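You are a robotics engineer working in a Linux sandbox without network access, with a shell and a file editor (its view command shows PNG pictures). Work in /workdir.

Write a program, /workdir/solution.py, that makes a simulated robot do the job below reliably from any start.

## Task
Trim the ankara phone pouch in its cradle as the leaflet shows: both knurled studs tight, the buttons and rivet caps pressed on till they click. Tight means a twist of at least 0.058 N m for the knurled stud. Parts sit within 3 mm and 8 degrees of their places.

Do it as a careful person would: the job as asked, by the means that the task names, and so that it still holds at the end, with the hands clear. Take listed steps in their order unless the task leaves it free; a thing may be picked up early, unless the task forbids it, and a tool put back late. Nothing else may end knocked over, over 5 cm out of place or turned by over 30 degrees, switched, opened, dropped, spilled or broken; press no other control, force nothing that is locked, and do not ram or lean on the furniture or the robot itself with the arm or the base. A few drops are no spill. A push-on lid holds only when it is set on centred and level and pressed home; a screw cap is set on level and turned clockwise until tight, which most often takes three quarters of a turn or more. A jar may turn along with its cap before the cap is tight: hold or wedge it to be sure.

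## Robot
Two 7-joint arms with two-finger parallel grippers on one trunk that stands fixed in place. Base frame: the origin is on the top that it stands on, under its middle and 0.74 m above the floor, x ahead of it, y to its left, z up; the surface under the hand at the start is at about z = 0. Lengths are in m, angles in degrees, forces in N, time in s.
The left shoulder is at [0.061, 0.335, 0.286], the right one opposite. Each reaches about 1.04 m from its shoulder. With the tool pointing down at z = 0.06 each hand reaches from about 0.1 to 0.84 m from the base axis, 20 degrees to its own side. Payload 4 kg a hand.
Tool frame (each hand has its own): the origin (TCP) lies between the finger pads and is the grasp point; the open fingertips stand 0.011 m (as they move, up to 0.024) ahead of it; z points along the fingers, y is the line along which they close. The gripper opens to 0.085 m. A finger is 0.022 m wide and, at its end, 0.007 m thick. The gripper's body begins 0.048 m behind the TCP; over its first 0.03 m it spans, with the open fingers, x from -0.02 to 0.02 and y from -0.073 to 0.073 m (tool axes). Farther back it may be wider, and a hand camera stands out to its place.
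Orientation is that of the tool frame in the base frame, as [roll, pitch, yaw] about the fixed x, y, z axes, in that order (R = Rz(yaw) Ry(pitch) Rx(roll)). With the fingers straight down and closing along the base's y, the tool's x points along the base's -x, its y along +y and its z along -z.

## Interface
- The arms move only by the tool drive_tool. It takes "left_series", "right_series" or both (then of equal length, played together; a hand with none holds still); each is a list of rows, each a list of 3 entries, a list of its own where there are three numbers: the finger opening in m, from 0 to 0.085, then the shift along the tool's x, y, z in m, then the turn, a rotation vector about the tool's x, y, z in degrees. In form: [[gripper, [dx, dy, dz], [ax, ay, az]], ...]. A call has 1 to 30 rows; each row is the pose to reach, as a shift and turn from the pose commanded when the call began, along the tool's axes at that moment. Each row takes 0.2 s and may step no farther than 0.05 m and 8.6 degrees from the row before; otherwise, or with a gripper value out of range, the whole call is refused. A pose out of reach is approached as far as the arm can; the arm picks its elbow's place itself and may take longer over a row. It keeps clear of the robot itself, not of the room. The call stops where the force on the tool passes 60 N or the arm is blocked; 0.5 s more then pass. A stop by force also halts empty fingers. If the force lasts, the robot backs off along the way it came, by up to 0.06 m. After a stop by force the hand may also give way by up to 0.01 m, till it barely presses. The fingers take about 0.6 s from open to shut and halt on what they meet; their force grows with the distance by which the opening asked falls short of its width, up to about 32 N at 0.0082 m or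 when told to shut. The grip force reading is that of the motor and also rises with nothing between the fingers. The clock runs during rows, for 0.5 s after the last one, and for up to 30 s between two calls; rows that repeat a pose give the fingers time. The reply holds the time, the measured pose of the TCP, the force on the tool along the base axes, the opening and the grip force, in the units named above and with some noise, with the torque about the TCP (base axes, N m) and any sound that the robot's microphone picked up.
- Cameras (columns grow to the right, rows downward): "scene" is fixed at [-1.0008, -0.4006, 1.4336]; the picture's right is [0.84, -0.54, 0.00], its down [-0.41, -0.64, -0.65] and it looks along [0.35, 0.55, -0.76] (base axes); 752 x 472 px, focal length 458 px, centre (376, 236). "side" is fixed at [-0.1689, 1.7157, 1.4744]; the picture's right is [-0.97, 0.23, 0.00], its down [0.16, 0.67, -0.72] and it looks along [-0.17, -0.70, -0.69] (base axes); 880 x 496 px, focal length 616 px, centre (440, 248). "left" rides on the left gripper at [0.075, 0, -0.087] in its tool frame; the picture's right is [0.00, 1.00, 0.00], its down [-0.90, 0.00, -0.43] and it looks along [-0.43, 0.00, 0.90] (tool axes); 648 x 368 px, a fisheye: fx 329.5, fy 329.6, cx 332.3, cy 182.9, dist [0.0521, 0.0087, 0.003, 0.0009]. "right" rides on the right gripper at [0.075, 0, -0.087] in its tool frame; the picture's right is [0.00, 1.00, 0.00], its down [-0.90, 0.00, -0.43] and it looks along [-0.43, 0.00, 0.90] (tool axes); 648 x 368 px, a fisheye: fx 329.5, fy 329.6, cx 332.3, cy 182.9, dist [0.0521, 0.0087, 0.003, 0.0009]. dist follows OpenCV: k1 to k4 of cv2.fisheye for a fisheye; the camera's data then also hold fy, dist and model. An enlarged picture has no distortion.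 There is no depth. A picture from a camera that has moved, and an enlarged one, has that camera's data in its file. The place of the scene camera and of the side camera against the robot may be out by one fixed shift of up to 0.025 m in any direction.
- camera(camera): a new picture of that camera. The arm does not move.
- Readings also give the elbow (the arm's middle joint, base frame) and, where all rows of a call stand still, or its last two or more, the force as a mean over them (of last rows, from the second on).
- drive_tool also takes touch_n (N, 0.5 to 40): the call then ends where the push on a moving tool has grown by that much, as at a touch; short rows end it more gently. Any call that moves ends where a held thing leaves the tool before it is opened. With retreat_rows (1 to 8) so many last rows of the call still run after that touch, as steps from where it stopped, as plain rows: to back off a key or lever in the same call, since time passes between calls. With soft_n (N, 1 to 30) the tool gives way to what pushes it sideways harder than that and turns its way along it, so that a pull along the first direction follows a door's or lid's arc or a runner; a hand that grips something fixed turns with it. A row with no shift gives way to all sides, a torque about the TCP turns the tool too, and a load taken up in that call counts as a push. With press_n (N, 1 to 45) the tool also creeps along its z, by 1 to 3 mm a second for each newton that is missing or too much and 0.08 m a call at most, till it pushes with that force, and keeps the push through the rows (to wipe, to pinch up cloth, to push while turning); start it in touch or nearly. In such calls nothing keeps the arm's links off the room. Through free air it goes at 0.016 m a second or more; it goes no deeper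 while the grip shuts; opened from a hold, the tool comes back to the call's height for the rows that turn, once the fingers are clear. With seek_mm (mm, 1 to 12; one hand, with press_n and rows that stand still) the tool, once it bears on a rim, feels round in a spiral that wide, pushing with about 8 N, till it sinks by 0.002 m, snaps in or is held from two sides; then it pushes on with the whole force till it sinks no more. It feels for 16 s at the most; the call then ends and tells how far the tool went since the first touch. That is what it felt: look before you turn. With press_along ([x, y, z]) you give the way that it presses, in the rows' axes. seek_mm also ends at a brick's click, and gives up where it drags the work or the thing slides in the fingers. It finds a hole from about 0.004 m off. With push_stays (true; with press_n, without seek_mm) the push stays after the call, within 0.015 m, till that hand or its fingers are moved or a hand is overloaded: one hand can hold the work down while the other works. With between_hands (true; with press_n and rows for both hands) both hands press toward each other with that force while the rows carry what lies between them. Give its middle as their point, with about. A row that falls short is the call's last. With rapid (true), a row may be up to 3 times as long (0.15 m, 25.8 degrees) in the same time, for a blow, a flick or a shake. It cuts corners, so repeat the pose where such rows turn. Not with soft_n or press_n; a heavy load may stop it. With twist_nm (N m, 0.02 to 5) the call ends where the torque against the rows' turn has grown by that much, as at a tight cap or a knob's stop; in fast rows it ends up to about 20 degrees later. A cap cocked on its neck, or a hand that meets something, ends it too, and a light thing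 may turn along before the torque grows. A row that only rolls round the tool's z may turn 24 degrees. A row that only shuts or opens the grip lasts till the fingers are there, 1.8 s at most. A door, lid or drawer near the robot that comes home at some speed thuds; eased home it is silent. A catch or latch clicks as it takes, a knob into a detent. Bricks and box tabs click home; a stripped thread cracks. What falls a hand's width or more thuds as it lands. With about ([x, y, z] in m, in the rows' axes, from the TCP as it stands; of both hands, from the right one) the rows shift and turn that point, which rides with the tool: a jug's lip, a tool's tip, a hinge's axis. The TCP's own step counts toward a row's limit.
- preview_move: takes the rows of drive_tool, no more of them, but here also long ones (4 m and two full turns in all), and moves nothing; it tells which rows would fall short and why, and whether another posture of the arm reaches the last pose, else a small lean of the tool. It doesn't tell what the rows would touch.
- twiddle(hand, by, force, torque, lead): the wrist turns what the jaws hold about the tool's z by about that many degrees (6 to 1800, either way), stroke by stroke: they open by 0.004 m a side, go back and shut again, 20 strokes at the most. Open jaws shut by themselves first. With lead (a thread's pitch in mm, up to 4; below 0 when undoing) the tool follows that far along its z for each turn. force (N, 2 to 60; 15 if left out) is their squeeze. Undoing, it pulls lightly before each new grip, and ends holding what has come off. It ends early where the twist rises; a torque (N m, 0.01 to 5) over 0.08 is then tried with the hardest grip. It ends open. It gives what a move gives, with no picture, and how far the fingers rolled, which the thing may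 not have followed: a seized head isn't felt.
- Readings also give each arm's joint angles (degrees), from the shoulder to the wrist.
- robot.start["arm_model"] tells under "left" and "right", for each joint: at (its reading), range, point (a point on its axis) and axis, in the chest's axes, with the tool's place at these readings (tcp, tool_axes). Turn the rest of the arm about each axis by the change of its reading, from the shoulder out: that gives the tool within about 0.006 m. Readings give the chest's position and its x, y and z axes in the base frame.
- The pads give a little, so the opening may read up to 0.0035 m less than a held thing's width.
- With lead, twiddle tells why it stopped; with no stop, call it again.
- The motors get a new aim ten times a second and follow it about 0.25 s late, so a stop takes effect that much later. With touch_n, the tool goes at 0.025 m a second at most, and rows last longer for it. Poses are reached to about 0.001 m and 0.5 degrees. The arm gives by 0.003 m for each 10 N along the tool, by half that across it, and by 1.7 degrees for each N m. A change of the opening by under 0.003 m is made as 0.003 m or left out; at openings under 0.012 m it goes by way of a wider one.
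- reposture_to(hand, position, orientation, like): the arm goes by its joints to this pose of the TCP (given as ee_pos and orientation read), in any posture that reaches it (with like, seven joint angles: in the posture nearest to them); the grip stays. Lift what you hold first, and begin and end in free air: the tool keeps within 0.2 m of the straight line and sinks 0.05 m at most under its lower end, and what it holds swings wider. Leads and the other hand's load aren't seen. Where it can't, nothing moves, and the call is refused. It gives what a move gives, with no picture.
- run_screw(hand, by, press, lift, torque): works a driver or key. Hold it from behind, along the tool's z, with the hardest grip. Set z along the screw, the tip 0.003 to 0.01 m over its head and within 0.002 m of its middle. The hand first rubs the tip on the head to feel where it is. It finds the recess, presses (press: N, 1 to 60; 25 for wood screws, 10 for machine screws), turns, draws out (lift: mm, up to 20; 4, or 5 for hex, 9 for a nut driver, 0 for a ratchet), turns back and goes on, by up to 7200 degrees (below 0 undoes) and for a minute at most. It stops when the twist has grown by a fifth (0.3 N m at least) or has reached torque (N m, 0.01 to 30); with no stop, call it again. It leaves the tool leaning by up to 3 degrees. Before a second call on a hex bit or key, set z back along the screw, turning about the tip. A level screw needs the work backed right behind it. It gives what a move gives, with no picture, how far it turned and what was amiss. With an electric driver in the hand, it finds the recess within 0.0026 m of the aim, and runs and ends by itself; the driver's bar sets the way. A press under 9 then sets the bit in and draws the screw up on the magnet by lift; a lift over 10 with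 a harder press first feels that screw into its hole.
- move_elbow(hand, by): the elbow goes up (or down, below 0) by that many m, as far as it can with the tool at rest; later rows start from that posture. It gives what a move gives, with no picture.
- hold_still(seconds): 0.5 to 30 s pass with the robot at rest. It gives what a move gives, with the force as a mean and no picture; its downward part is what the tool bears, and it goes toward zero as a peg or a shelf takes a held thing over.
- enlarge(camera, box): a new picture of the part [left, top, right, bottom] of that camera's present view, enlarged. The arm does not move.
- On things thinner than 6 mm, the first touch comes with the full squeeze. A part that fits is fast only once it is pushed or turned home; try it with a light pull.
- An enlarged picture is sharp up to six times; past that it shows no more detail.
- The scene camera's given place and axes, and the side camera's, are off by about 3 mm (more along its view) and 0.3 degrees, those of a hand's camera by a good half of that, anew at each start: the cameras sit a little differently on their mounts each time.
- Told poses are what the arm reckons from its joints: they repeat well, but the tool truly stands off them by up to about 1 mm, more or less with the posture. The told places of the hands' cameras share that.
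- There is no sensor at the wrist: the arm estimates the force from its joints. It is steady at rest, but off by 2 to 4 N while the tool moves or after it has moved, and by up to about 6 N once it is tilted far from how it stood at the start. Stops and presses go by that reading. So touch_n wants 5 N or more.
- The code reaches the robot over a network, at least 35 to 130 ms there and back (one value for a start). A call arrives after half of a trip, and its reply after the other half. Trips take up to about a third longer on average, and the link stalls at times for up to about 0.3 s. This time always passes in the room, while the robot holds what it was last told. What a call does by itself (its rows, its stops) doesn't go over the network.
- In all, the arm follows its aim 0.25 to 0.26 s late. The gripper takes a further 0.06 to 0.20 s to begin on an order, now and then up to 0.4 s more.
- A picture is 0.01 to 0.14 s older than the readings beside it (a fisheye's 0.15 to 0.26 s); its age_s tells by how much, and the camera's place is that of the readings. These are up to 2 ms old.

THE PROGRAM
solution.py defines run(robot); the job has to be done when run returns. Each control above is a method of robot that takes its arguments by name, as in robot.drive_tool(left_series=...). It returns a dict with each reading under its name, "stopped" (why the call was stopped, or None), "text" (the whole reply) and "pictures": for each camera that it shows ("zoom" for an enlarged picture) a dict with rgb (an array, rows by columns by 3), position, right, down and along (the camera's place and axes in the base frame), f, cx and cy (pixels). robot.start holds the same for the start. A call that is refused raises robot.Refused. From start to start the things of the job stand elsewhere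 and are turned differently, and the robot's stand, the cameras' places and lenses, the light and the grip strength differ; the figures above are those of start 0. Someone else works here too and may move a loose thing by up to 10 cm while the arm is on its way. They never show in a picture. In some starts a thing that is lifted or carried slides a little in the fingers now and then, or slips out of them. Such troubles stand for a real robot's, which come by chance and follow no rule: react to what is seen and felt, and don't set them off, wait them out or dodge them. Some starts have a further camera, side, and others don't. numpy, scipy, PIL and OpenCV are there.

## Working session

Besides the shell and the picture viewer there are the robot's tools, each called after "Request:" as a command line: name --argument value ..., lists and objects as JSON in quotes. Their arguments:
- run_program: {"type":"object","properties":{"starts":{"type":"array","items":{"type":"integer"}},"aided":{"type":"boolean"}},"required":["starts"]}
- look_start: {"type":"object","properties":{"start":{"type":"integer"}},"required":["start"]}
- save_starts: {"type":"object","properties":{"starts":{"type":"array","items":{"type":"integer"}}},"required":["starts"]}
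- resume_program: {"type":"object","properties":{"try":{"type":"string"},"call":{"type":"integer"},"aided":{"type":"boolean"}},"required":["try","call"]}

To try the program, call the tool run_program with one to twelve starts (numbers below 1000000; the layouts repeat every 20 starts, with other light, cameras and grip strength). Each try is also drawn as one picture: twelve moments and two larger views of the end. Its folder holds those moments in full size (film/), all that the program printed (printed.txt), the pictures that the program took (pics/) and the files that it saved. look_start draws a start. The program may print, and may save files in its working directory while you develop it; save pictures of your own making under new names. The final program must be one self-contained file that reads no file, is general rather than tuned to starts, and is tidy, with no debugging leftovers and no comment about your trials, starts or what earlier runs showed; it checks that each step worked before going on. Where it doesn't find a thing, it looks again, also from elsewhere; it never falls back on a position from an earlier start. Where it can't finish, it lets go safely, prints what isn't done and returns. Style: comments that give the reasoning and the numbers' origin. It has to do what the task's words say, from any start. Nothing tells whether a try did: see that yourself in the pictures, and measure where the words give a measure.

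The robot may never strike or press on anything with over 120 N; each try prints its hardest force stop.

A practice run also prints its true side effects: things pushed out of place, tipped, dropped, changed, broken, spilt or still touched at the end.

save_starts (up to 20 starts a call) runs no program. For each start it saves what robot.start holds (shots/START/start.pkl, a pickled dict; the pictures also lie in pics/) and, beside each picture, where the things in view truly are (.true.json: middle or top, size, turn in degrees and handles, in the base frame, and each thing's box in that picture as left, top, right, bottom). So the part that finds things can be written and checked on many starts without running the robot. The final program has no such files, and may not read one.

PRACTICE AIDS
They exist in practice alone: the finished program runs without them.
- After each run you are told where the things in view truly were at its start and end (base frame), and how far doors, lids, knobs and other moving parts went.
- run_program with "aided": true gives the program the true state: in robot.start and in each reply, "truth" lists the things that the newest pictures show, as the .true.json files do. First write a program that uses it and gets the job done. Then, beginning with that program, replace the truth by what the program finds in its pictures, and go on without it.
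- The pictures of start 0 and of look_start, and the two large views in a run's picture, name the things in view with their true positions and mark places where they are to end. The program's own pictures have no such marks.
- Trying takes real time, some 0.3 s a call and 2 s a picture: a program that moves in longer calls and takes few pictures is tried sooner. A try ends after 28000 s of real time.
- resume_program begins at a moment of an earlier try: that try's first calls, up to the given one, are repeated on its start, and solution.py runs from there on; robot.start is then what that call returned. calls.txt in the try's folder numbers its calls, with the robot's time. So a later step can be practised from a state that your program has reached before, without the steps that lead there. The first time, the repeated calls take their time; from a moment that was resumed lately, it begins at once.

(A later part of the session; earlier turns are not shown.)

Request:
run_program --starts '[1,3,4,7,9,10,11,15]' --aided true

```text
start 1: the program ran to its end; ended at 67 s after 70 calls; force stops 0; side effects: none; picture: runs/010_start1/film.png
truly, at the start (base frame, m): dotted pocket band middle [0.377, 0.34, 0.019], turned -90.0 degrees; yellow closing tab middle [0.287, -0.041, 0.019], turned -90.0 degrees; strap loop middle [0.362, -0.024, 0.019], turned -90.0 degrees; strap loop middle [0.362, -0.119, 0.019], turned -90.0 degrees; knurled stud middle [0.221, -0.142, 0.015], turned -71.0 degrees; knurled stud middle [0.402, -0.137, 0.015], turned 8.0 degrees; rivet cap middle [0.407, 0.415, 0.021], turned -90.0 degrees; rivet cap middle [0.352, 0.415, 0.021], turned -90.0 degrees; large button middle [0.287, -0.115, 0.023], turned -90.0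 degrees; green covered button middle [0.272, 0.36, 0.022], turned -90.0 degrees; orange covered button middle [0.272, 0.415, 0.022], turned -90.0 degrees; white covered button middle [0.272, 0.305, 0.022], turned -90.0 degrees; pouch leaflet middle [0.61, 0.125, 0.133], turned -86.0 degrees; pouch work board middle [0.342, 0.15, 0.01], turned -90.0 degrees; stiffened phone pouch middle [0.302, 0.15, 0.025], turned -90.0 degrees; folded green pouch middle [0.26, 0.75, 0.009], turned -86.0 degrees
truly, at the end (base frame, m): dotted pocket band middle [0.377, 0.34, 0.019], turned -90.0 degrees; yellow closing tab middle [0.287, -0.041, 0.019], turned -90.0 degrees; strap loop middle [0.362, -0.024, 0.019], turned -90.0 degrees; strap loop middle [0.362, -0.119, 0.019], turned -90.0 degrees; knurled stud middle [0.221, -0.142, 0.015], turned -71.0 degrees; knurled stud middle [0.402, -0.137, 0.015], turned 8.0 degrees; rivet cap middle [0.407, 0.415, 0.021], turned -90.0 degrees; rivet cap middle [0.352, 0.415, 0.021], turned -90.0 degrees; large button middle [0.287, -0.115, 0.023], turned -90.0 degrees; green covered button middle [0.272, 0.36, 0.022], turned -90.0 degrees; orange covered button middle [0.272, 0.415, 0.022], turned -90.0 degrees; white covered button middle [0.272, 0.305, 0.022], turned -90.0 degrees; stiffened phone pouch middle [0.302, 0.15, 0.025], turned -90.0 degrees; pouch work board middle [0.342, 0.15, 0.01], turned -90.0 degrees; pouch leaflet middle [0.61, 0.125, 0.133], turned -86.0 degrees; folded orange pouch middle [0.16, 0.715, 0.009], turned -96.0 degrees
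truly, parts that move: pink mailer right lid wing turns from 90 (shut) to 0 (open) degrees: 0 at the start, 0 to 0 on the way, 0 at the end
.0 err [-0.4 -0.4  0. ] [63.8, 24.7, 2.9, 76.5, 5.9, 74.8, 117.3] None
right [0.33 0.1  0.3 ] 0.0 22.0 err [ 0.  -0.3 -0.1] [47.2, 38.9, -1.6, 55.9, -15.6, 99.6, 130.7] None
right [ 0.33 -0.15  0.3 ] 0.0 22.0 err [-0.2 -0.3  0.4] [27.3, 17.5, 3.5, 91.0, -9.8, 91.8, 157.6] None
right [ 0.33 -0.15  0.3 ] 0.0 -8.0 err [-0.6 -0.3  0.1] [36.3, -1.2, -2.0, 109.7, 5.5, 65.2, 139.9] None
left [0.36 0.62 0.3 ] 0.0 0.0 err [ 0.9 -1.3  0.2] [-24.8, 15.9, 25.4, 90.3, -6.9, 75.2, -128.8] None
right [ 0.28  -0.041  0.103] 0.0 0.0 err [-0.1  0.2 -0.2] [47.9, 25.3, -6.2, 118.8, 4.7, 36.1, 122.6] None
right [ 0.355 -0.024  0.103] 0.0 0.0 err [-0.3 -0.6  0.1] [41.0, 31.1, -6.9, 107.3, 5.5, 41.9, 128.9] None
right [ 0.355 -0.119  0.103] 0.0 0.0 err [-0.1 -0.3  0.4] [30.6, 25.2, -6.3, 118.9, 4.7, 36.1, 139.8] None
right [ 0.395 -0.137  0.099] 0.0 0.0 err [-0.2 -0.6  0. ] [24.9, 27.9, -6.6, 114.8, 5.2, 37.4, 145.1] None
right [ 0.28  -0.115  0.107] 0.0 0.0 err [-0.3 -0.3  0.3] [38.7, 19.6, -6.8, 128.2, 4.5, 32.3, 131.0] None
right [0.295 0.18  0.109] 0.0 0.0 err [-0.  -0.3 -0.1] [62.2, 44.8, -5.5, 77.5, 4.7, 58.0, 111.3] None
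right [0.274 0.12  0.154] 0.0 0.0 err [-0.2 -0.2  0.1] [60.1, 34.2, -7.0, 89.0, 4.8, 57.1, 111.4] None
right [0.302 0.161 0.118] -90.0 0.0 err [0.3 0.2 0.4] [72.9, 42.8, 16.6, 80.6, -13.4, 58.8, 36.5] None
right [0.313 0.15  0.118] -180.0 0.0 err [-0.1  0.   0.2] [83.9, 45.8, 39.6, 82.9, -31.3, 62.4, -38.1] None
right [ 0.35 -0.3   0.25] -90.0 0.0 err [-0.9 -0.2  0.4] [28.4, 1.2, 23.5, 116.7, -0.6, 62.3, 85.5] None
left [0.296 0.18  0.157] 0.0 10.0 err [-0.2  0.   0.1] [75.1, 23.4, 63.2, 123.1, -27.0, 59.2, -175.4] None
left [0.302 0.17  0.136] -90.0 0.0 err [ 0.  -0.4  0.7] [69.4, 16.1, 44.1, 129.7, -17.3, 40.1, -103.0] None
left [0.341 0.15  0.131] -180.0 -10.0 err [ 0.2 -0.2  0.4] [42.2, 24.3, 18.9, 114.7, -15.0, 52.4, -14.0] None
left [0.384 0.34  0.103] -180.0 0.0 err [ 0.1 -0.3  0.1] [14.6, 22.0, 21.0, 126.3, -13.8, 33.9, 16.8] None
left [0.414 0.415 0.105] -180.0 0.0 err [-0.2  0.2  0.4] [3.0, 25.6, 22.1, 119.1, -15.1, 38.0, 29.4] None
left [0.359 0.415 0.105] -180.0 0.0 err [0.3 0.  0.4] [1.7, 20.6, 22.4, 128.4, -13.9, 33.3, 31.3] None
left [0.299 0.36  0.102] -180.0 -14.0 err [0.3 0.  0.4] [12.7, 22.9, 23.5, 128.5, -9.2, 44.6, 17.7] None
left [0.299 0.415 0.102] -180.0 -14.0 err [0.  0.1 0.4] [4.0, 24.0, 25.1, 126.9, -7.2, 44.6, 26.2] None
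left [0.299 0.305 0.102] -180.0 -14.0 err [ 0.2 -0.1 -0. ] [21.6, 22.8, 22.2, 128.6, -11.9, 44.9, 9.6] None

start 3: the program ran to its end; ended at 70 s after 72 calls; force stops 0; side effects: none; picture: runs/010_start3/film.png
truly, at the start (base frame, m): dotted pocket band middle [0.377, 0.34, 0.019], turned -90.0 degrees; yellow closing tab middle [0.287, -0.041, 0.019], turned -90.0 degrees; strap loop middle [0.362, -0.024, 0.019], turned -90.0 degrees; strap loop middle [0.362, -0.119, 0.019], turned -90.0 degrees; knurled stud middle [0.227, 0.093, 0.015], turned 78.0 degrees; knurled stud middle [0.47, -0.208, 0.006], turned -110.0 degrees; rivet cap middle [0.407, 0.415, 0.021], turned -90.0 degrees; rivet cap middle [0.352, 0.415, 0.021], turned -90.0 degrees; large button middle [0.287, -0.115, 0.023], turned -90.0 degrees; green covered button middle [0.272, 0.36, 0.022], turned -90.0 degrees; orange covered button middle [0.272, 0.415, 0.022], turned -90.0 degrees; white covered button middle [0.272, 0.305, 0.022], turned -90.0 degrees; stiffened phone pouch middle [0.302, 0.15, 0.025], turned -90.0 degrees; pouch work board middle [0.342, 0.15, 0.01], turned -90.0 degrees; pouch leaflet middle [0.602, 0.142, 0.133], turned -94.0 degrees; folded green pouch middle [0.26, 0.75, 0.009], turned -86.0 degrees
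truly, at the end (base frame, m): dotted pocket band middle [0.377, 0.34, 0.019], turned -90.0 degrees; yellow closing tab middle [0.287, -0.041, 0.019], turned -90.0 degrees; strap loop middle [0.362, -0.024, 0.019], turned -90.0 degrees; strap loop middle [0.362, -0.119, 0.019], turned -90.0 degrees; knurled stud middle [0.227, 0.093, 0.015], turned 78.0 degrees; knurled stud middle [0.47, -0.208, 0.006], turned -110.0 degrees; rivet cap middle [0.407, 0.415, 0.021], turned -90.0 degrees; rivet cap middle [0.352, 0.415, 0.021], turned -90.0 degrees; large button middle [0.287, -0.115, 0.023], turned -90.0 degrees; green covered button middle [0.272, 0.36, 0.022], turned -90.0 degrees; orange covered button middle [0.272, 0.415, 0.022], turned -90.0 degrees; white covered button middle [0.272, 0.305, 0.022], turned -90.0 degrees; stiffened phone pouch middle [0.302, 0.15, 0.025], turned -90.0 degrees; pouch work board middle [0.342, 0.15, 0.01], turned -90.0 degrees; pouch leaflet middle [0.602, 0.142, 0.133], turned -94.0 degrees; folded orange pouch middle [0.16, 0.715, 0.009], turned -96.0 degrees
truly, parts that move: pink mailer right lid wing turns from 90 (shut) to 0 (open) degrees: 0 at the start, 0 to 0 on the way, 0 at the end
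-0.5] [37.6, 41.0, -23.7, 55.4, -3.3, 98.1, 122.4] None
right [ 0.33 -0.15  0.3 ] 0.0 22.0 err [ 0.1 -0.1  0.2] [8.5, 19.4, -22.6, 90.2, -3.8, 90.8, 149.5] None
right [ 0.33 -0.15  0.3 ] 0.0 -8.0 err [0.3 0.  0.2] [12.2, -0.6, -25.4, 109.1, 5.1, 65.0, 140.5] None
left [0.36 0.62 0.3 ] 0.0 0.0 err [ 0.8 -1.5  0.3] [-17.5, 17.0, 35.9, 90.4, -10.3, 76.0, -125.5] None
right [ 0.28  -0.041  0.103] 0.0 0.0 err [ 0.5 -0.5 -0.5] [34.0, 27.7, -24.8, 118.2, 18.5, 37.8, 109.1] None
right [ 0.355 -0.024  0.103] 0.0 0.0 err [ 0.4 -0.8  0.2] [28.7, 33.5, -24.8, 106.7, 19.5, 43.9, 116.1] None
right [ 0.355 -0.119  0.103] 0.0 0.0 err [-0.1 -0.2 -0.4] [15.6, 27.9, -26.6, 118.3, 19.9, 38.1, 124.8] None
right [0.22  0.093 0.099] 0.0 0.0 err [ 0.2 -0.5 -0.6] [53.0, 36.6, -24.3, 101.7, 20.0, 46.0, 93.1] None
right [ 0.463 -0.208  0.09 ] 0.0 0.0 err [ 0.3 -1.1  0.6] [-0.9, 34.8, -25.2, 108.1, 21.3, 41.9, 143.7] None
right [ 0.28  -0.115  0.107] 0.0 0.0 err [ 0.6 -0.4 -0.6] [21.3, 22.5, -28.8, 127.6, 19.3, 34.0, 115.7] None
right [0.295 0.18  0.109] 0.0 0.0 err [ 0.2 -0.2 -0.4] [52.5, 47.2, -23.8, 76.9, 20.1, 60.0, 100.6] None
right [0.274 0.12  0.154] 0.0 0.0 err [ 0.3 -0.3 -0.7] [48.3, 36.8, -26.4, 88.6, 18.2, 58.8, 100.5] None
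right [0.302 0.161 0.118] -90.0 0.0 err [ 0.2 -0.3 -0.6] [62.6, 42.3, -1.7, 80.4, 1.3, 57.4, 25.4] None
right [0.313 0.15  0.118] -180.0 0.0 err [ 0.5 -0.2 -0.5] [74.3, 42.7, 21.7, 82.0, -17.2, 58.7, -48.8] None
right [ 0.35 -0.3   0.25] -90.0 0.0 err [-0.6 -0.8  0.2] [9.8, 1.4, 4.5, 116.4, -0.3, 61.9, 84.9] None
left [0.296 0.18  0.157] 0.0 10.0 err [ 0.1 -0.2  0.2] [75.0, 23.6, 63.1, 122.9, -27.0, 59.4, -175.5] None
left [0.302 0.17  0.136] -90.0 0.0 err [ 0.8 -0.6  1.1] [70.7, 16.2, 45.7, 129.8, -17.9, 40.1, -102.4] None
left [0.341 0.15  0.131] -180.0 -10.0 err [ 0.5 -0.1  1. ] [41.5, 24.2, 18.2, 114.7, -14.8, 52.4, -14.2] None
left [0.384 0.34  0.103] -180.0 0.0 err [0.4 0.2 1. ] [15.2, 21.9, 22.0, 126.4, -14.4, 33.8, 17.5] None
left [0.414 0.415 0.105] -180.0 0.0 err [ 0.2 -0.3  0.2] [2.5, 25.4, 21.4, 119.3, -14.8, 37.6, 29.0] None
left [0.359 0.415 0.105] -180.0 0.0 err [0.2 0.1 0.6] [1.1, 20.4, 21.7, 128.6, -13.6, 32.9, 31.0] None
left [0.299 0.36  0.102] -180.0 -14.0 err [0.9 0.  0.7] [12.3, 22.9, 22.8, 128.4, -8.7, 44.6, 17.1] None
left [0.299 0.415 0.102] -180.0 -14.0 err [-0.3  0.3  0.5] [4.5, 24.1, 25.9, 126.9, -7.7, 44.8, 26.8] None
left [0.299 0.305 0.102] -180.0 -14.0 err [ 0.4 -0.3  0.2] [20.7, 22.8, 21.0, 128.5, -11.5, 44.9, 9.0] None

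start 4: the program ran to its end; ended at 64 s after 68 calls; force stops 0; side effects: none; picture: runs/010_start4/film.png
truly, at the start (base frame, m): dotted pocket band middle [0.327, 0.39, 0.019], turned -90.0 degrees; yellow closing tab middle [0.237, 0.009, 0.019], turned -90.0 degrees; strap loop middle [0.312, 0.026, 0.019], turned -90.0 degrees; strap loop middle [0.312, -0.069, 0.019], turned -90.0 degrees; knurled stud middle [0.176, -0.193, 0.006], turned 97.0 degrees; knurled stud middle [0.146, 0.152, 0.006], turned 167.0 degrees; rivet cap middle [0.357, 0.465, 0.021], turned -90.0 degrees; rivet cap middle [0.302, 0.465, 0.021], turned -90.0 degrees; large button middle [0.237, -0.065, 0.023], turned -90.0 degrees; green covered button middle [0.222, 0.41, 0.022], turned -90.0 degrees; orange covered button middle [0.222, 0.465, 0.022], turned -90.0 degrees; white covered button middle [0.222, 0.355, 0.022], turned -90.0 degrees; pouch leaflet middle [0.543, 0.251, 0.133], turned -90.0 degrees; pouch work board middle [0.292, 0.2, 0.01], turned -90.0 degrees; stiffened phone pouch middle [0.252, 0.2, 0.025], turned -90.0 degrees; folded green pouch middle [0.21, 0.8, 0.009], turned -86.0 degrees
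truly, at the end (base frame, m): dotted pocket band middle [0.327, 0.39, 0.019], turned -90.0 degrees; yellow closing tab middle [0.237, 0.009, 0.019], turned -90.0 degrees; strap loop middle [0.312, 0.026, 0.019], turned -90.0 degrees; strap loop middle [0.312, -0.069, 0.019], turned -90.0 degrees; knurled stud middle [0.176, -0.193, 0.006], turned 97.0 degrees; knurled stud middle [0.146, 0.152, 0.006], turned 167.0 degrees; rivet cap middle [0.357, 0.465, 0.021], turned -90.0 degrees; rivet cap middle [0.302, 0.465, 0.021], turned -90.0 degrees; large button middle [0.237, -0.065, 0.023], turned -90.0 degrees; green covered button middle [0.222, 0.41, 0.022], turned -90.0 degrees; orange covered button middle [0.222, 0.465, 0.022], turned -90.0 degrees; white covered button middle [0.222, 0.355, 0.022], turned -90.0 degrees; stiffened phone pouch middle [0.252, 0.2, 0.025], turned -90.0 degrees; pouch work board middle [0.292, 0.2, 0.01], turned -90.0 degrees; pouch leaflet middle [0.543, 0.251, 0.133], turned -90.0 degrees; folded orange pouch middle [0.11, 0.765, 0.009], turned -96.0 degrees
 [ 0.5 -0.3  0.4] [-1.7, 15.1, 20.2, 95.2, 3.1, 91.1, -158.4] None
right [0.33 0.1  0.3 ] 0.0 -8.0 err [-0.2 -0.5  0.3] [62.6, 24.7, 1.1, 76.5, 6.6, 74.9, 116.8] None
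right [0.33 0.1  0.3 ] 0.0 22.0 err [0.2 0.3 0.4] [45.6, 39.0, -5.1, 55.9, -13.6, 99.2, 129.5] None
right [ 0.33 -0.15  0.3 ] 0.0 22.0 err [ 0.1 -0.2 -1.4] [23.7, 17.8, -1.1, 91.0, -9.1, 91.3, 156.7] None
right [ 0.33 -0.15  0.3 ] 0.0 -8.0 err [ 0.4 -0.3 -1. ] [31.7, -0.9, -5.9, 109.6, 4.9, 65.1, 140.5] None
left [0.36 0.62 0.3 ] 0.0 0.0 err [ 0.8 -1.8  0.6] [-23.6, 16.0, 27.3, 90.3, -7.6, 75.4, -127.9] None
right [0.23  0.009 0.103] 0.0 0.0 err [-0.4  0.3 -0.6] [54.3, 27.3, -11.9, 115.8, 8.8, 37.5, 108.1] None
right [0.305 0.026 0.103] 0.0 0.0 err [ 0.1  0.5 -0.1] [47.5, 32.1, -11.1, 105.9, 8.6, 42.6, 116.7] None
right [ 0.305 -0.069  0.103] 0.0 0.0 err [-0.1  0.5 -0.4] [36.8, 25.4, -12.8, 119.7, 9.3, 35.6, 124.0] None
right [ 0.23  -0.065  0.107] 0.0 0.0 err [-0.2  0.2 -0.5] [47.0, 20.8, -12.6, 126.9, 8.1, 32.7, 114.3] None
right [0.245 0.23  0.109] 0.0 0.0 err [-0.2  0.5  1. ] [66.4, 48.5, -10.4, 69.9, 8.7, 62.1, 102.6] None
right [0.224 0.17  0.154] 0.0 0.0 err [-0.5  0.5  0.9] [64.6, 37.8, -12.1, 82.7, 8.4, 60.2, 101.6] None
right [0.252 0.211 0.118] -90.0 0.0 err [0.3 0.6 0.3] [76.6, 45.4, 12.0, 74.3, -10.1, 61.1, 26.9] None
right [0.263 0.2   0.118] -180.0 0.0 err [-0.4  0.8  0.4] [86.4, 47.3, 33.5, 76.5, -27.1, 63.9, -49.5] None
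right [ 0.35 -0.3   0.25] -90.0 0.0 err [ 0.1 -0.7 -1.6] [19.2, 1.6, 14.4, 116.6, -0.6, 61.8, 85.5] None
left [0.246 0.23  0.157] 0.0 10.0 err [-0.2  1.9 -1. ] [86.7, 46.8, 106.3, 134.0, -40.5, 77.5, -135.6] None
left [0.252 0.22  0.136] -90.0 0.0 err [-0.2 -0.2 -0. ] [100.9, 22.2, 92.0, 141.3, -32.7, 44.3, -73.9] None
left [0.291 0.2   0.131] -180.0 -10.0 err [-0.3 -0.3  0.5] [63.8, 22.0, 50.6, 127.1, -24.6, 51.4, 3.6] None
left [0.334 0.39  0.103] -180.0 0.0 err [-0.2  0.2  0.5] [24.5, 21.4, 47.5, 134.6, -29.1, 34.0, 46.0] None
left [0.364 0.465 0.105] -180.0 0.0 err [-0.1  0.1  0.2] [10.6, 26.8, 46.6, 125.5, -31.1, 39.6, 57.9] None
left [0.309 0.465 0.105] -180.0 0.0 err [ 0.2 -0.5  0.1] [8.6, 21.5, 47.6, 133.9, -28.7, 34.5, 61.5] None
left [0.249 0.41  0.102] -180.0 -14.0 err [-0.1 -0.2  0.1] [24.3, 25.1, 54.1, 136.2, -19.7, 42.8, 45.6] None
left [0.249 0.465 0.102] -180.0 -14.0 err [-0.2 -0.3  0.2] [12.6, 27.0, 52.8, 132.7, -18.3, 42.9, 54.2] None
left [0.249 0.355 0.102] -180.0 -14.0 err [-0.7 -0.7  0.3] [35.4, 23.5, 53.0, 138.1, -21.2, 43.1, 35.1] None

start 7: the program ran to its end; ended at 69 s after 72 calls; force stops 0; side effects: none; picture: runs/010_start7/film.png
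truly, at the start (base frame, m): dotted pocket band middle [0.377, 0.44, 0.019], turned -90.0 degrees; yellow closing tab middle [0.287, 0.059, 0.019], turned -90.0 degrees; strap loop middle [0.362, 0.076, 0.019], turned -90.0 degrees; strap loop middle [0.362, -0.019, 0.019], turned -90.0 degrees; knurled stud middle [0.403, -0.117, 0.006], turned -88.0 degrees; knurled stud middle [0.428, 0.113, 0.015], turned 85.0 degrees; rivet cap middle [0.407, 0.515, 0.021], turned -90.0 degrees; rivet cap middle [0.352, 0.515, 0.021], turned -90.0 degrees; large button middle [0.287, -0.015, 0.023], turned -90.0 degrees; green covered button middle [0.272, 0.46, 0.022], turned -90.0 degrees; orange covered button middle [0.272, 0.515, 0.022], turned -90.0 degrees; white covered button middle [0.272, 0.405, 0.022], turned -90.0 degrees; pouch leaflet middle [0.608, 0.258, 0.133], turned -92.0 degrees; pouch work board middle [0.342, 0.25, 0.01], turned -90.0 degrees; stiffened phone pouch middle [0.302, 0.25, 0.025], turned -90.0 degrees
truly, at the end (base frame, m): dotted pocket band middle [0.377, 0.44, 0.019], turned -90.0 degrees; yellow closing tab middle [0.287, 0.059, 0.019], turned -90.0 degrees; strap loop middle [0.362, 0.076, 0.019], turned -90.0 degrees; strap loop middle [0.362, -0.019, 0.019], turned -90.0 degrees; knurled stud middle [0.403, -0.117, 0.006], turned -88.0 degrees; knurled stud middle [0.428, 0.113, 0.015], turned 85.0 degrees; rivet cap middle [0.407, 0.515, 0.021], turned -90.0 degrees; rivet cap middle [0.352, 0.515, 0.021], turned -90.0 degrees; large button middle [0.287, -0.015, 0.023], turned -90.0 degrees; green covered button middle [0.272, 0.46, 0.022], turned -90.0 degrees; orange covered button middle [0.272, 0.515, 0.022], turned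 -90.0 degrees; white covered button middle [0.272, 0.405, 0.022], turned -90.0 degrees; stiffened phone pouch middle [0.302, 0.25, 0.025], turned -90.0 degrees; pouch work board middle [0.342, 0.25, 0.01], turned -90.0 degrees; pouch leaflet middle [0.608, 0.258, 0.133], turned -92.0 degrees; folded orange pouch middle [0.16, 0.815, 0.009], turned -96.0 degrees
2  0.2] [45.6, 39.2, -5.5, 55.5, -13.3, 99.6, 129.0] None
right [ 0.33 -0.15  0.3 ] 0.0 22.0 err [-0.3 -0.2 -0.1] [22.9, 17.7, -2.8, 90.8, -8.3, 91.4, 155.4] None
right [ 0.33 -0.15  0.3 ] 0.0 -8.0 err [-0.1  0.4  0.5] [30.6, -0.8, -7.6, 109.3, 5.5, 65.4, 139.7] None
left [0.36 0.62 0.3 ] 0.0 0.0 err [-1.  1.  0.] [0.0, 23.7, 65.1, 90.7, -21.7, 79.7, -112.6] None
right [0.28  0.059 0.103] 0.0 0.0 err [-0.  -0.1  0.3] [51.8, 33.7, -12.5, 102.8, 9.8, 44.4, 110.5] None
right [0.355 0.076 0.103] 0.0 0.0 err [-0.  -0.4  0. ] [46.7, 39.1, -11.4, 91.5, 9.3, 50.2, 118.2] None
right [ 0.355 -0.019  0.103] 0.0 0.0 err [-0.5 -0.2 -0.1] [37.2, 32.0, -13.1, 106.5, 10.2, 42.5, 123.9] None
right [ 0.396 -0.117  0.09 ] 0.0 0.0 err [-0.6  0.   0.2] [23.2, 30.5, -12.5, 113.1, 10.4, 37.4, 137.6] None
right [0.421 0.113 0.099] 0.0 0.0 err [-0.2  0.1 -0.5] [45.0, 47.2, -10.8, 75.4, 9.3, 58.3, 122.7] None
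right [ 0.28  -0.015  0.107] 0.0 0.0 err [-0.4 -0.4  0. ] [45.9, 27.2, -12.1, 114.6, 8.8, 39.0, 116.3] None
right [0.295 0.28  0.109] 0.0 0.0 err [ 0.3 -0.3 -0.2] [64.9, 57.9, -10.6, 50.0, 9.5, 72.8, 106.5] None
right [0.274 0.22  0.154] 0.0 0.0 err [ 0.  -0.3  0.2] [63.4, 45.8, -10.8, 66.6, 8.3, 68.2, 105.9] None
right [0.302 0.261 0.118] -90.0 0.0 err [-0.5  0.1 -0.5] [71.6, 54.4, 10.0, 55.1, -8.7, 71.2, 27.1] None
right [0.313 0.25  0.118] -180.0 0.0 err [-0.1  0.5 -0.2] [78.1, 55.1, 29.1, 57.7, -25.0, 72.5, -52.5] None
right [ 0.35 -0.3   0.25] -90.0 0.0 err [ 0.5  1.2 -0.2] [14.3, 1.6, 8.8, 116.3, -0.3, 61.9, 84.8] None
left [0.296 0.28  0.157] 0.0 10.0 err [-0.3 -0.4 -0.3] [62.0, 19.1, 65.9, 128.4, -20.2, 55.5, -162.5] None
left [0.302 0.27  0.136] -90.0 0.0 err [ 0.4  0.3 -0.4] [50.7, 10.2, 42.6, 136.6, -11.7, 36.2, -89.0] None
left [0.341 0.25  0.131] -180.0 -10.0 err [-0.1  0.1 -0.1] [29.5, 20.7, 20.6, 121.3, -11.3, 49.7, -1.3] None
left [0.384 0.44  0.103] -180.0 0.0 err [ 0.2  0.7 -0.3] [-2.7, 23.7, 21.1, 123.3, -14.3, 35.1, 33.9] None
left [0.414 0.515 0.105] -180.0 0.0 err [ 0.6  0.2 -0.5] [-11.8, 29.0, 21.9, 112.9, -15.9, 40.9, 43.3] None
left [0.359 0.515 0.105] -180.0 0.0 err [ 0.1 -0.1  0.2] [-15.1, 24.3, 22.0, 121.6, -14.9, 36.4, 47.3] None
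left [0.299 0.46  0.102] -180.0 -14.0 err [ 0.5  1.2 -0.3] [-2.8, 25.4, 26.3, 124.5, -6.4, 44.8, 32.9] None
left [0.299 0.515 0.102] -180.0 -14.0 err [ 0.2  0.3 -0.2] [-10.8, 27.7, 26.8, 120.2, -5.5, 46.0, 40.2] None
left [0.299 0.405 0.102] -180.0 -14.0 err [-0.3  0.3 -0.3] [6.1, 23.7, 25.6, 127.7, -8.0, 44.1, 25.0] None

start 9: the program ran to its end; ended at 65 s after 72 calls; force stops 0; side effects: none; picture: runs/010_start9/film.png
truly, at the start (base frame, m): dotted pocket band middle [0.377, 0.44, 0.019], turned -90.0 degrees; yellow closing tab middle [0.287, 0.059, 0.019], turned -90.0 degrees; strap loop middle [0.362, 0.076, 0.019], turned -90.0 degrees; strap loop middle [0.362, -0.019, 0.019], turned -90.0 degrees; knurled stud middle [0.321, -0.119, 0.006], turned -83.0 degrees; knurled stud middle [0.234, -0.017, 0.015], turned 10.0 degrees; rivet cap middle [0.407, 0.515, 0.021], turned -90.0 degrees; rivet cap middle [0.352, 0.515, 0.021], turned -90.0 degrees; large button middle [0.287, -0.015, 0.023], turned -90.0 degrees; green covered button middle [0.272, 0.46, 0.022], turned -90.0 degrees; orange covered button middle [0.272, 0.515, 0.022], turned -90.0 degrees; white covered button middle [0.272, 0.405, 0.022], turned -90.0 degrees; pouch leaflet middle [0.605, 0.296, 0.133], turned -92.0 degrees; stiffened phone pouch middle [0.302, 0.25, 0.025], turned -90.0 degrees; pouch work board middle [0.342, 0.25, 0.01], turned -90.0 degrees
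truly, at the end (base frame, m): dotted pocket band middle [0.377, 0.44, 0.019], turned -90.0 degrees; yellow closing tab middle [0.287, 0.059, 0.019], turned -90.0 degrees; strap loop middle [0.362, 0.076, 0.019], turned -90.0 degrees; strap loop middle [0.362, -0.019, 0.019], turned -90.0 degrees; knurled stud middle [0.321, -0.119, 0.006], turned -83.0 degrees; knurled stud middle [0.234, -0.017, 0.015], turned 10.0 degrees; rivet cap middle [0.407, 0.515, 0.021], turned -90.0 degrees; rivet cap middle [0.352, 0.515, 0.021], turned -90.0 degrees; large button middle [0.287, -0.015, 0.023], turned -90.0 degrees; green covered button middle [0.272, 0.46, 0.022], turned -90.0 degrees; orange covered button middle [0.272, 0.515, 0.022], turned -90.0 degrees; white covered button middle [0.272, 0.405, 0.022], turned -90.0 degrees; stiffened phone pouch middle [0.302, 0.25, 0.025], turned -90.0 degrees; pouch work board middle [0.342, 0.25, 0.01], turned -90.0 degrees; pouch leaflet middle [0.605, 0.296, 0.133], turned -92.0 degrees; folded orange pouch middle [0.16, 0.815, 0.009], turned -96.0 degrees
 [-0.1 -0.5  0.6] [46.3, 38.9, -3.4, 56.0, -14.7, 99.4, 130.2] None
right [ 0.33 -0.15  0.3 ] 0.0 22.0 err [ 0.  -0.3  0.2] [25.8, 17.5, 1.6, 91.0, -9.5, 91.6, 157.2] None
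right [ 0.33 -0.15  0.3 ] 0.0 -8.0 err [ 0.5 -0.3 -0.1] [34.4, -0.9, -3.6, 109.4, 5.3, 65.5, 140.0] None
left [0.36 0.62 0.3 ] 0.0 0.0 err [-1.1  0.3 -0.2] [-20.5, 16.8, 32.2, 90.1, -9.1, 76.0, -126.3] None
right [0.28  0.059 0.103] 0.0 0.0 err [-0.4 -0.3  0.5] [53.9, 33.4, -9.5, 102.9, 7.4, 44.3, 112.7] None
right [0.355 0.076 0.103] 0.0 0.0 err [-0.1 -0.1  0.1] [48.8, 38.9, -8.2, 91.4, 6.7, 50.2, 120.4] None
right [ 0.355 -0.019  0.103] 0.0 0.0 err [-0.1 -0.1 -0.1] [39.4, 31.7, -9.9, 106.4, 7.7, 42.5, 126.3] None
right [ 0.314 -0.119  0.09 ] 0.0 0.0 err [-0.5 -0.4 -0.4] [32.0, 24.4, -9.7, 125.4, 7.9, 30.8, 132.2] None
right [ 0.227 -0.017  0.099] 0.0 0.0 err [-0.1 -0.1  0.6] [54.9, 25.2, -9.0, 120.4, 6.7, 34.9, 111.3] None
right [ 0.28  -0.015  0.107] 0.0 0.0 err [-0.  -0.1  0.3] [47.7, 27.0, -9.7, 114.5, 7.0, 39.0, 118.1] None
right [0.295 0.28  0.109] 0.0 0.0 err [-0.2 -0.4  0. ] [65.8, 57.7, -8.2, 50.0, 7.2, 72.7, 107.5] None
right [0.274 0.22  0.154] 0.0 0.0 err [-0.1  0.2  0.3] [64.9, 45.6, -7.7, 66.6, 5.9, 68.1, 107.3] None
right [0.302 0.261 0.118] -90.0 0.0 err [-0.2  0.1  0.3] [72.7, 54.4, 12.7, 55.1, -11.0, 71.5, 28.6] None
right [0.313 0.25  0.118] -180.0 0.0 err [-0.5 -0.1  0.3] [79.1, 55.3, 31.3, 57.7, -26.7, 73.1, -51.5] None
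right [ 0.35 -0.3   0.25] -90.0 0.0 err [ 0.3  0.7 -0.2] [22.9, 1.4, 17.8, 116.5, -0.7, 62.1, 85.0] None
left [0.296 0.28  0.157] 0.0 10.0 err [ 0.7 -0.3  0.1] [43.3, 13.2, 40.3, 127.8, -11.5, 52.5, -175.3] None
left [0.302 0.27  0.136] -90.0 0.0 err [ 0.7 -0.9  0.4] [33.4, 9.1, 22.6, 135.7, -6.3, 36.1, -96.1] None
left [0.341 0.25  0.131] -180.0 -10.0 err [ 0.3 -1.2  0.2] [15.6, 20.3, 3.2, 120.7, -4.7, 48.9, -9.0] None
left [0.384 0.44  0.103] -180.0 0.0 err [-0.2 -0.3  0.4] [-13.3, 23.0, 7.0, 122.8, -4.4, 34.5, 23.3] None
left [0.414 0.515 0.105] -180.0 0.0 err [-0.1 -0.5  0. ] [-22.5, 28.1, 7.0, 112.3, -4.8, 39.9, 32.2] None
left [0.359 0.515 0.105] -180.0 0.0 err [ 0.4 -0.5  0. ] [-26.3, 23.7, 7.0, 121.0, -4.4, 35.6, 36.2] None
left [0.299 0.46  0.102] -180.0 -14.0 err [-0.2  0.   0.2] [-14.7, 24.3, 10.4, 124.0, 2.1, 44.9, 22.8] None
left [0.299 0.515 0.102] -180.0 -14.0 err [-0.4 -0.5  0.4] [-21.9, 26.5, 11.7, 119.7, 3.2, 46.2, 30.3] None
left [0.299 0.405 0.102] -180.0 -14.0 err [-0.3 -0.4 -0. ] [-5.8, 22.8, 10.1, 127.0, -0.3, 44.1, 15.6] None

start 10: the program ran to its end; ended at 63 s after 70 calls; force stops 0; side effects: none; picture: runs/010_start10/film.png
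truly, at the start (base frame, m): dotted pocket band middle [0.377, 0.34, 0.019], turned -90.0 degrees; yellow closing tab middle [0.287, -0.041, 0.019], turned -90.0 degrees; strap loop middle [0.362, -0.024, 0.019], turned -90.0 degrees; strap loop middle [0.362, -0.119, 0.019], turned -90.0 degrees; knurled stud middle [0.4, -0.14, 0.015], turned -103.0 degrees; knurled stud middle [0.241, -0.138, 0.015], turned -63.0 degrees; rivet cap middle [0.407, 0.415, 0.021], turned -90.0 degrees; rivet cap middle [0.352, 0.415, 0.021], turned -90.0 degrees; large button middle [0.287, -0.115, 0.023], turned -90.0 degrees; green covered button middle [0.272, 0.36, 0.022], turned -90.0 degrees; orange covered button middle [0.272, 0.415, 0.022], turned -90.0 degrees; white covered button middle [0.272, 0.305, 0.022], turned -90.0 degrees; stiffened phone pouch middle [0.302, 0.15, 0.025], turned -90.0 degrees; pouch work board middle [0.342, 0.15, 0.01], turned -90.0 degrees; pouch leaflet middle [0.6, 0.199, 0.133], turned -88.0 degrees; folded green pouch middle [0.26, 0.75, 0.009], turned -86.0 degrees
truly, at the end (base frame, m): dotted pocket band middle [0.377, 0.34, 0.019], turned -90.0 degrees; yellow closing tab middle [0.287, -0.041, 0.019], turned -90.0 degrees; strap loop middle [0.362, -0.024, 0.019], turned -90.0 degrees; strap loop middle [0.362, -0.119, 0.019], turned -90.0 degrees; knurled stud middle [0.4, -0.14, 0.015], turned -103.0 degrees; knurled stud middle [0.241, -0.138, 0.015], turned -63.0 degrees; rivet cap middle [0.407, 0.415, 0.021], turned -90.0 degrees; rivet cap middle [0.352, 0.415, 0.021], turned -90.0 degrees; large button middle [0.287, -0.115, 0.023], turned -90.0 degrees; green covered button middle [0.272, 0.36, 0.022], turned -90.0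 degrees; orange covered button middle [0.272, 0.415, 0.022], turned -90.0 degrees; white covered button middle [0.272, 0.305, 0.022], turned -90.0 degrees; stiffened phone pouch middle [0.302, 0.15, 0.025], turned -90.0 degrees; pouch work board middle [0.342, 0.15, 0.01], turned -90.0 degrees; pouch leaflet middle [0.6, 0.199, 0.133], turned -88.0 degrees; folded orange pouch middle [0.16, 0.715, 0.009], turned -96.0 degrees
truly, parts that move: pink mailer right lid wing turns from 90 (shut) to 0 (open) degrees: 0 at the start, 0 to 0 on the way, 0 at the end
0.0 -8.0 err [-0.2  0.3 -0.2] [60.7, 25.0, -2.0, 76.2, 8.0, 75.1, 115.7] None
right [0.33 0.1  0.3 ] 0.0 22.0 err [0.1 0.2 0.7] [45.3, 39.0, -5.9, 55.9, -13.3, 99.1, 129.2] None
right [ 0.33 -0.15  0.3 ] 0.0 22.0 err [-0.2 -0.1 -0.4] [22.4, 17.6, -3.1, 91.0, -8.5, 91.2, 155.8] None
right [ 0.33 -0.15  0.3 ] 0.0 -8.0 err [0.1 0.1 0.1] [30.0, -0.9, -7.7, 109.4, 4.9, 65.3, 140.4] None
left [0.36 0.62 0.3 ] 0.0 0.0 err [ 0.8 -0.9  0.2] [-14.5, 17.8, 40.3, 90.2, -11.7, 76.5, -123.8] None
right [ 0.28  -0.041  0.103] 0.0 0.0 err [-0.2  0.1  0. ] [44.2, 25.7, -11.0, 118.6, 8.0, 36.3, 119.3] None
right [ 0.355 -0.024  0.103] 0.0 0.0 err [ 0.2 -0.3 -0.6] [37.7, 31.6, -11.5, 107.1, 8.9, 42.1, 125.7] None
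right [ 0.355 -0.119  0.103] 0.0 0.0 err [0.1 0.8 0. ] [26.7, 25.7, -11.5, 118.6, 8.3, 36.3, 136.0] None
right [ 0.393 -0.14   0.099] 0.0 0.0 err [ 0.4  0.6 -0.1] [20.9, 28.2, -11.7, 115.1, 8.9, 37.5, 141.5] None
right [ 0.28  -0.115  0.107] 0.0 0.0 err [ 0.5  0.7 -0.4] [34.2, 20.2, -12.4, 127.9, 7.8, 32.4, 127.4] None
right [0.295 0.18  0.109] 0.0 0.0 err [-0.   0.3  0. ] [59.8, 45.1, -9.8, 77.3, 8.1, 58.2, 108.8] None
right [0.274 0.12  0.154] 0.0 0.0 err [0.2 0.7 0.4] [57.2, 34.6, -11.5, 88.8, 7.7, 57.3, 109.0] None
right [0.302 0.161 0.118] -90.0 0.0 err [0.4 0.8 0.1] [71.0, 42.3, 12.8, 80.8, -10.0, 57.7, 33.7] None
right [0.313 0.15  0.118] -180.0 0.0 err [0.1 0.7 0.5] [82.0, 44.9, 35.9, 82.7, -28.3, 61.2, -40.7] None
right [ 0.35 -0.3   0.25] -90.0 0.0 err [-0.9  0.2 -0.3] [20.9, 1.3, 15.8, 116.7, -0.5, 61.9, 84.7] None
left [0.296 0.18  0.157] 0.0 10.0 err [-0.1 -0.2  0.2] [75.2, 23.6, 63.1, 123.0, -26.8, 59.2, -175.5] None
left [0.302 0.17  0.136] -90.0 0.0 err [0.2 0.1 0.9] [70.2, 16.2, 45.5, 129.9, -18.3, 40.2, -101.7] None
left [0.341 0.15  0.131] -180.0 -10.0 err [-0.2 -0.1  0.2] [41.7, 24.2, 18.2, 114.8, -14.7, 52.2, -14.2] None
left [0.384 0.34  0.103] -180.0 0.0 err [-0.6  0.3  0.3] [15.0, 22.1, 22.1, 126.3, -14.8, 34.2, 17.9] None
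left [0.414 0.415 0.105] -180.0 0.0 err [-0.1  0.3  0.1] [2.4, 25.6, 21.6, 119.0, -15.1, 38.1, 29.3] None
left [0.359 0.415 0.105] -180.0 0.0 err [0.  0.3 0.7] [1.1, 20.5, 21.9, 128.3, -13.8, 33.5, 31.2] None
left [0.299 0.36  0.102] -180.0 -14.0 err [0.1 0.6 0.7] [12.2, 23.0, 23.1, 128.4, -8.9, 44.7, 17.3] None
left [0.299 0.415 0.102] -180.0 -14.0 err [ 0.  -0.1  0.5] [4.8, 24.2, 26.1, 126.8, -7.7, 44.9, 26.6] None
left [0.299 0.305 0.102] -180.0 -14.0 err [-0.1 -0.4  0.4] [21.0, 22.8, 21.3, 128.5, -11.5, 45.0, 8.8] None

start 11: the program ran to its end; ended at 71 s after 70 calls; force stops 0; side effects: none; picture: runs/010_start11/film.png
truly, at the start (base frame, m): dotted pocket band middle [0.327, 0.34, 0.019], turned -90.0 degrees; yellow closing tab middle [0.237, -0.041, 0.019], turned -90.0 degrees; strap loop middle [0.312, -0.024, 0.019], turned -90.0 degrees; strap loop middle [0.312, -0.119, 0.019], turned -90.0 degrees; knurled stud middle [0.445, 0.025, 0.006], turned -28.0 degrees; knurled stud middle [0.11, -0.017, 0.006], turned -147.0 degrees; rivet cap middle [0.357, 0.415, 0.021], turned -90.0 degrees; rivet cap middle [0.302, 0.415, 0.021], turned -90.0 degrees; large button middle [0.237, -0.115, 0.023], turned -90.0 degrees; green covered button middle [0.222, 0.36, 0.022], turned -90.0 degrees; orange covered button middle [0.222, 0.415, 0.022], turned -90.0 degrees; white covered button middle [0.222, 0.305, 0.022], turned -90.0 degrees; pouch leaflet middle [0.565, 0.15, 0.133], turned -90.0 degrees; folded green pouch middle [0.21, 0.75, 0.009], turned -86.0 degrees; stiffened phone pouch middle [0.252, 0.15, 0.025], turned -90.0 degrees; pouch work board middle [0.292, 0.15, 0.01], turned -90.0 degrees
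truly, at the end (base frame, m): dotted pocket band middle [0.327, 0.34, 0.019], turned -90.0 degrees; yellow closing tab middle [0.237, -0.041, 0.019], turned -90.0 degrees; strap loop middle [0.312, -0.024, 0.019], turned -90.0 degrees; strap loop middle [0.312, -0.119, 0.019], turned -90.0 degrees; knurled stud middle [0.445, 0.025, 0.006], turned -28.0 degrees; knurled stud middle [0.11, -0.017, 0.006], turned -147.0 degrees; rivet cap middle [0.357, 0.415, 0.021], turned -90.0 degrees; rivet cap middle [0.302, 0.415, 0.021], turned -90.0 degrees; large button middle [0.237, -0.115, 0.023], turned -90.0 degrees; green covered button middle [0.222, 0.36, 0.022], turned -90.0 degrees; orange covered button middle [0.222, 0.415, 0.022], turned -90.0 degrees; white covered button middle [0.222, 0.305, 0.022], turned -90.0 degrees; stiffened phone pouch middle [0.252, 0.15, 0.025], turned -90.0 degrees; pouch work board middle [0.292, 0.15, 0.01], turned -90.0 degrees; pouch leaflet middle [0.565, 0.15, 0.133], turned -90.0 degrees; folded orange pouch middle [0.11, 0.715, 0.009], turned -96.0 degrees
 err [-0.4 -0.1  0. ] [61.9, 25.0, -0.1, 76.1, 7.2, 75.3, 116.2] None
right [0.33 0.1  0.3 ] 0.0 22.0 err [-0.1  0.1  0.2] [46.2, 39.2, -4.1, 55.4, -14.0, 99.8, 129.6] None
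right [ 0.33 -0.15  0.3 ] 0.0 22.0 err [-0.4  0.2  0.7] [23.9, 17.6, -1.3, 90.8, -8.8, 91.5, 156.1] None
right [ 0.33 -0.15  0.3 ] 0.0 -8.0 err [0.1 0.  0.6] [31.9, -1.0, -6.2, 109.4, 5.4, 65.4, 139.8] None
left [0.36 0.62 0.3 ] 0.0 0.0 err [ 1.3 -1.3  0.1] [-35.2, 15.3, 11.6, 90.0, -3.3, 74.7, -132.7] None
right [ 0.23  -0.041  0.103] 0.0 0.0 err [ 0.3 -0.1  0. ] [50.3, 23.2, -11.8, 123.5, 8.6, 34.0, 111.8] None
right [ 0.305 -0.024  0.103] 0.0 0.0 err [ 0.6 -0.1  0. ] [42.3, 28.5, -12.2, 113.3, 9.5, 39.1, 119.7] None
right [ 0.305 -0.119  0.103] 0.0 0.0 err [ 0.4 -0.3  0.1] [31.6, 22.1, -11.5, 125.6, 8.3, 32.9, 130.9] None
right [0.438 0.025 0.09 ] 0.0 0.0 err [0.3 0.  0. ] [37.2, 41.9, -9.9, 88.4, 8.9, 50.4, 129.8] None
right [ 0.23  -0.115  0.107] 0.0 0.0 err [ 0.3  0.2 -0.1] [41.1, 17.0, -12.6, 133.6, 7.7, 30.0, 120.2] None
right [0.245 0.18  0.109] 0.0 0.0 err [ 0.5  0.  -0.1] [64.0, 43.1, -10.6, 81.8, 8.9, 56.0, 103.3] None
right [0.224 0.12  0.154] 0.0 0.0 err [0.4 0.2 0. ] [61.9, 32.5, -12.4, 92.8, 8.3, 55.5, 102.9] None
right [0.252 0.161 0.118] -90.0 0.0 err [ 0.2  0.  -0.4] [76.1, 40.3, 12.5, 85.2, -9.4, 55.8, 29.0] None
right [0.263 0.15  0.118] -180.0 0.0 err [ 0.1 -0.1  0.1] [87.4, 42.3, 35.0, 87.7, -27.0, 58.5, -44.9] None
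right [ 0.35 -0.3   0.25] -90.0 0.0 err [ 0.1 -0.4  0.4] [28.6, 1.0, 23.6, 116.9, -0.5, 61.9, 85.3] None
left [0.246 0.18  0.157] 0.0 10.0 err [ 0.6 -0.1  0. ] [92.2, 53.0, 106.5, 130.0, -45.3, 85.5, -141.9] None
left [0.252 0.17  0.136] -90.0 0.0 err [ 0.4 -0.1 -0. ] [104.7, 32.1, 92.3, 136.9, -41.9, 52.9, -73.8] None
left [0.291 0.15  0.131] -180.0 -10.0 err [ 0.4  0.  -0.2] [71.9, 26.1, 53.5, 123.2, -30.0, 54.8, 0.8] None
left [0.334 0.34  0.103] -180.0 0.0 err [0.1 0.2 0.1] [39.4, 22.5, 53.5, 135.7, -32.4, 34.7, 39.6] None
left [0.364 0.415 0.105] -180.0 0.0 err [0.6 0.1 0.1] [22.3, 26.0, 50.3, 128.5, -32.5, 38.7, 51.6] None
left [0.309 0.415 0.105] -180.0 0.0 err [ 1.1 -0.7 -0.2] [23.5, 20.8, 53.7, 137.3, -30.9, 33.7, 54.9] None
left [0.249 0.36  0.102] -180.0 -14.0 err [ 0.8 -0.3  0.4] [36.5, 24.9, 56.5, 137.6, -22.9, 44.2, 38.7] None
left [0.249 0.415 0.102] -180.0 -14.0 err [0.3 0.2 0.5] [25.3, 26.6, 57.5, 135.8, -21.7, 43.9, 49.3] None
left [0.249 0.305 0.102] -180.0 -14.0 err [ 0.4 -0.3  0.1] [48.3, 24.9, 56.5, 137.8, -26.4, 45.8, 29.6] None

start 15: the program ran to its end; ended at 69 s after 72 calls; force stops 0; side effects: none; picture: runs/010_start15/film.png
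truly, at the start (base frame, m): dotted pocket band middle [0.377, 0.39, 0.019], turned -90.0 degrees; yellow closing tab middle [0.287, 0.009, 0.019], turned -90.0 degrees; strap loop middle [0.362, 0.026, 0.019], turned -90.0 degrees; strap loop middle [0.362, -0.069, 0.019], turned -90.0 degrees; knurled stud middle [0.186, -0.045, 0.006], turned -70.0 degrees; knurled stud middle [0.425, 0.105, 0.015], turned -157.0 degrees; rivet cap middle [0.407, 0.465, 0.021], turned -90.0 degrees; rivet cap middle [0.352, 0.465, 0.021], turned -90.0 degrees; large button middle [0.287, -0.065, 0.023], turned -90.0 degrees; green covered button middle [0.272, 0.41, 0.022], turned -90.0 degrees; orange covered button middle [0.272, 0.465, 0.022], turned -90.0 degrees; white covered button middle [0.272, 0.355, 0.022], turned -90.0 degrees; stiffened phone pouch middle [0.302, 0.2, 0.025], turned -90.0 degrees; pouch work board middle [0.342, 0.2, 0.01], turned -90.0 degrees; pouch leaflet middle [0.61, 0.234, 0.133], turned -86.0 degrees
truly, at the end (base frame, m): dotted pocket band middle [0.377, 0.39, 0.019], turned -90.0 degrees; yellow closing tab middle [0.287, 0.009, 0.019], turned -90.0 degrees; strap loop middle [0.362, 0.026, 0.019], turned -90.0 degrees; strap loop middle [0.362, -0.069, 0.019], turned -90.0 degrees; knurled stud middle [0.186, -0.045, 0.006], turned -70.0 degrees; knurled stud middle [0.425, 0.105, 0.015], turned -157.0 degrees; rivet cap middle [0.407, 0.465, 0.021], turned -90.0 degrees; rivet cap middle [0.352, 0.465, 0.021], turned -90.0 degrees; large button middle [0.287, -0.065, 0.023], turned -90.0 degrees; green covered button middle [0.272, 0.41, 0.022], turned -90.0 degrees; orange covered button middle [0.272, 0.465, 0.022], turned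 -90.0 degrees; white covered button middle [0.272, 0.355, 0.022], turned -90.0 degrees; stiffened phone pouch middle [0.302, 0.2, 0.025], turned -90.0 degrees; pouch work board middle [0.342, 0.2, 0.01], turned -90.0 degrees; pouch leaflet middle [0.61, 0.234, 0.133], turned -86.0 degrees; folded orange pouch middle [0.16, 0.765, 0.009], turned -96.0 degrees
rr [ 0.5 -0.2 -0.4] [46.2, 39.0, -3.6, 55.9, -14.5, 99.4, 130.1] None
right [ 0.33 -0.15  0.3 ] 0.0 22.0 err [-0.6 -0.6  0.1] [24.2, 17.5, -0.6, 91.0, -9.0, 91.4, 156.4] None
right [ 0.33 -0.15  0.3 ] 0.0 -8.0 err [-0.1 -0.5  0.2] [32.4, -1.1, -5.5, 109.6, 5.2, 65.1, 139.9] None
left [0.36 0.62 0.3 ] 0.0 0.0 err [ 0.2 -1.4 -0.3] [-19.7, 16.7, 32.5, 90.3, -9.0, 75.7, -126.4] None
right [0.28  0.009 0.103] 0.0 0.0 err [-0.  -0.2  0. ] [49.5, 29.4, -10.0, 111.2, 7.4, 40.0, 115.9] None
right [0.355 0.026 0.103] 0.0 0.0 err [ 0.5 -0.2  0.1] [44.1, 35.0, -8.9, 99.7, 7.0, 45.9, 123.5] None
right [ 0.355 -0.069  0.103] 0.0 0.0 err [ 0.4  0.  -0.2] [33.4, 28.6, -10.6, 113.0, 7.9, 39.1, 130.9] None
right [ 0.179 -0.045  0.09 ] 0.0 0.0 err [ 0.1  0.1 -0.2] [58.7, 22.7, -10.6, 129.0, 8.3, 28.8, 104.1] None
right [0.418 0.105 0.099] 0.0 0.0 err [0.4 0.1 0.2] [45.4, 46.1, -9.1, 77.3, 7.7, 57.2, 123.9] None
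right [ 0.28  -0.065  0.107] 0.0 0.0 err [-0.2 -0.2 -0.7] [41.3, 23.5, -11.2, 121.7, 7.5, 35.3, 122.0] None
right [0.295 0.23  0.109] 0.0 0.0 err [-0.2  0.2  0.2] [63.0, 50.8, -8.7, 65.1, 7.4, 64.6, 108.1] None
right [0.274 0.17  0.154] 0.0 0.0 err [ 0.1 -0.2 -0.2] [60.9, 39.9, -10.3, 78.6, 7.3, 62.1, 107.6] None
right [0.302 0.211 0.118] -90.0 0.0 err [-0.2  0.5  0.1] [72.4, 48.1, 13.3, 68.8, -10.9, 64.4, 31.5] None
right [0.313 0.2   0.118] -180.0 0.0 err [-0.1  0.  -0.3] [81.1, 49.8, 34.1, 71.7, -27.9, 66.4, -45.7] None
right [ 0.35 -0.3   0.25] -90.0 0.0 err [-0.6  0.   0.3] [25.2, 1.4, 20.4, 116.5, -0.8, 62.4, 85.4] None
left [0.296 0.23  0.157] 0.0 10.0 err [ 0.   0.4 -0.6] [62.8, 17.7, 54.7, 126.2, -19.2, 55.0, -175.5] None
left [0.302 0.22  0.136] -90.0 0.0 err [0.4 0.2 0.1] [57.8, 12.3, 39.4, 133.6, -12.5, 37.7, -99.1] None
left [0.341 0.2   0.131] -180.0 -10.0 err [0.1 0.2 0.1] [32.6, 22.0, 15.1, 118.3, -11.3, 50.6, -10.3] None
left [0.384 0.39  0.103] -180.0 0.0 err [-0.1  0.  -0.5] [2.6, 22.3, 17.2, 125.4, -11.6, 33.8, 23.1] None
left [0.414 0.465 0.105] -180.0 0.0 err [-0.5  0.   0. ] [-7.3, 26.6, 18.6, 116.6, -13.2, 38.8, 34.5] None
left [0.359 0.465 0.105] -180.0 0.0 err [ 0.  -0.6  0.1] [-9.8, 21.9, 18.7, 125.6, -12.3, 34.2, 37.5] None
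left [0.299 0.41  0.102] -180.0 -14.0 err [-0.2  0.2 -0.1] [1.9, 23.6, 21.4, 127.0, -5.7, 44.4, 23.3] None
left [0.299 0.465 0.102] -180.0 -14.0 err [-0.1  0.3  0.2] [-6.3, 25.3, 22.6, 123.9, -4.2, 45.2, 31.3] None
left [0.299 0.355 0.102] -180.0 -14.0 err [-0.1  0.   0.2] [9.6, 22.5, 18.5, 128.5, -7.2, 44.2, 14.2] None
```

```bash
cd /workdir; ls runs; ls runs/*start4
```

```text
002_start0
003_start0
004_start0
005_start0
006_start0
007_start0
008_start0
009_start0
010_start1
010_start10
010_start11
010_start15
010_start3
010_start4
010_start7
010_start9
calls.txt
film
film.png
log.pkl
pics
printed.txt
solution.py
```

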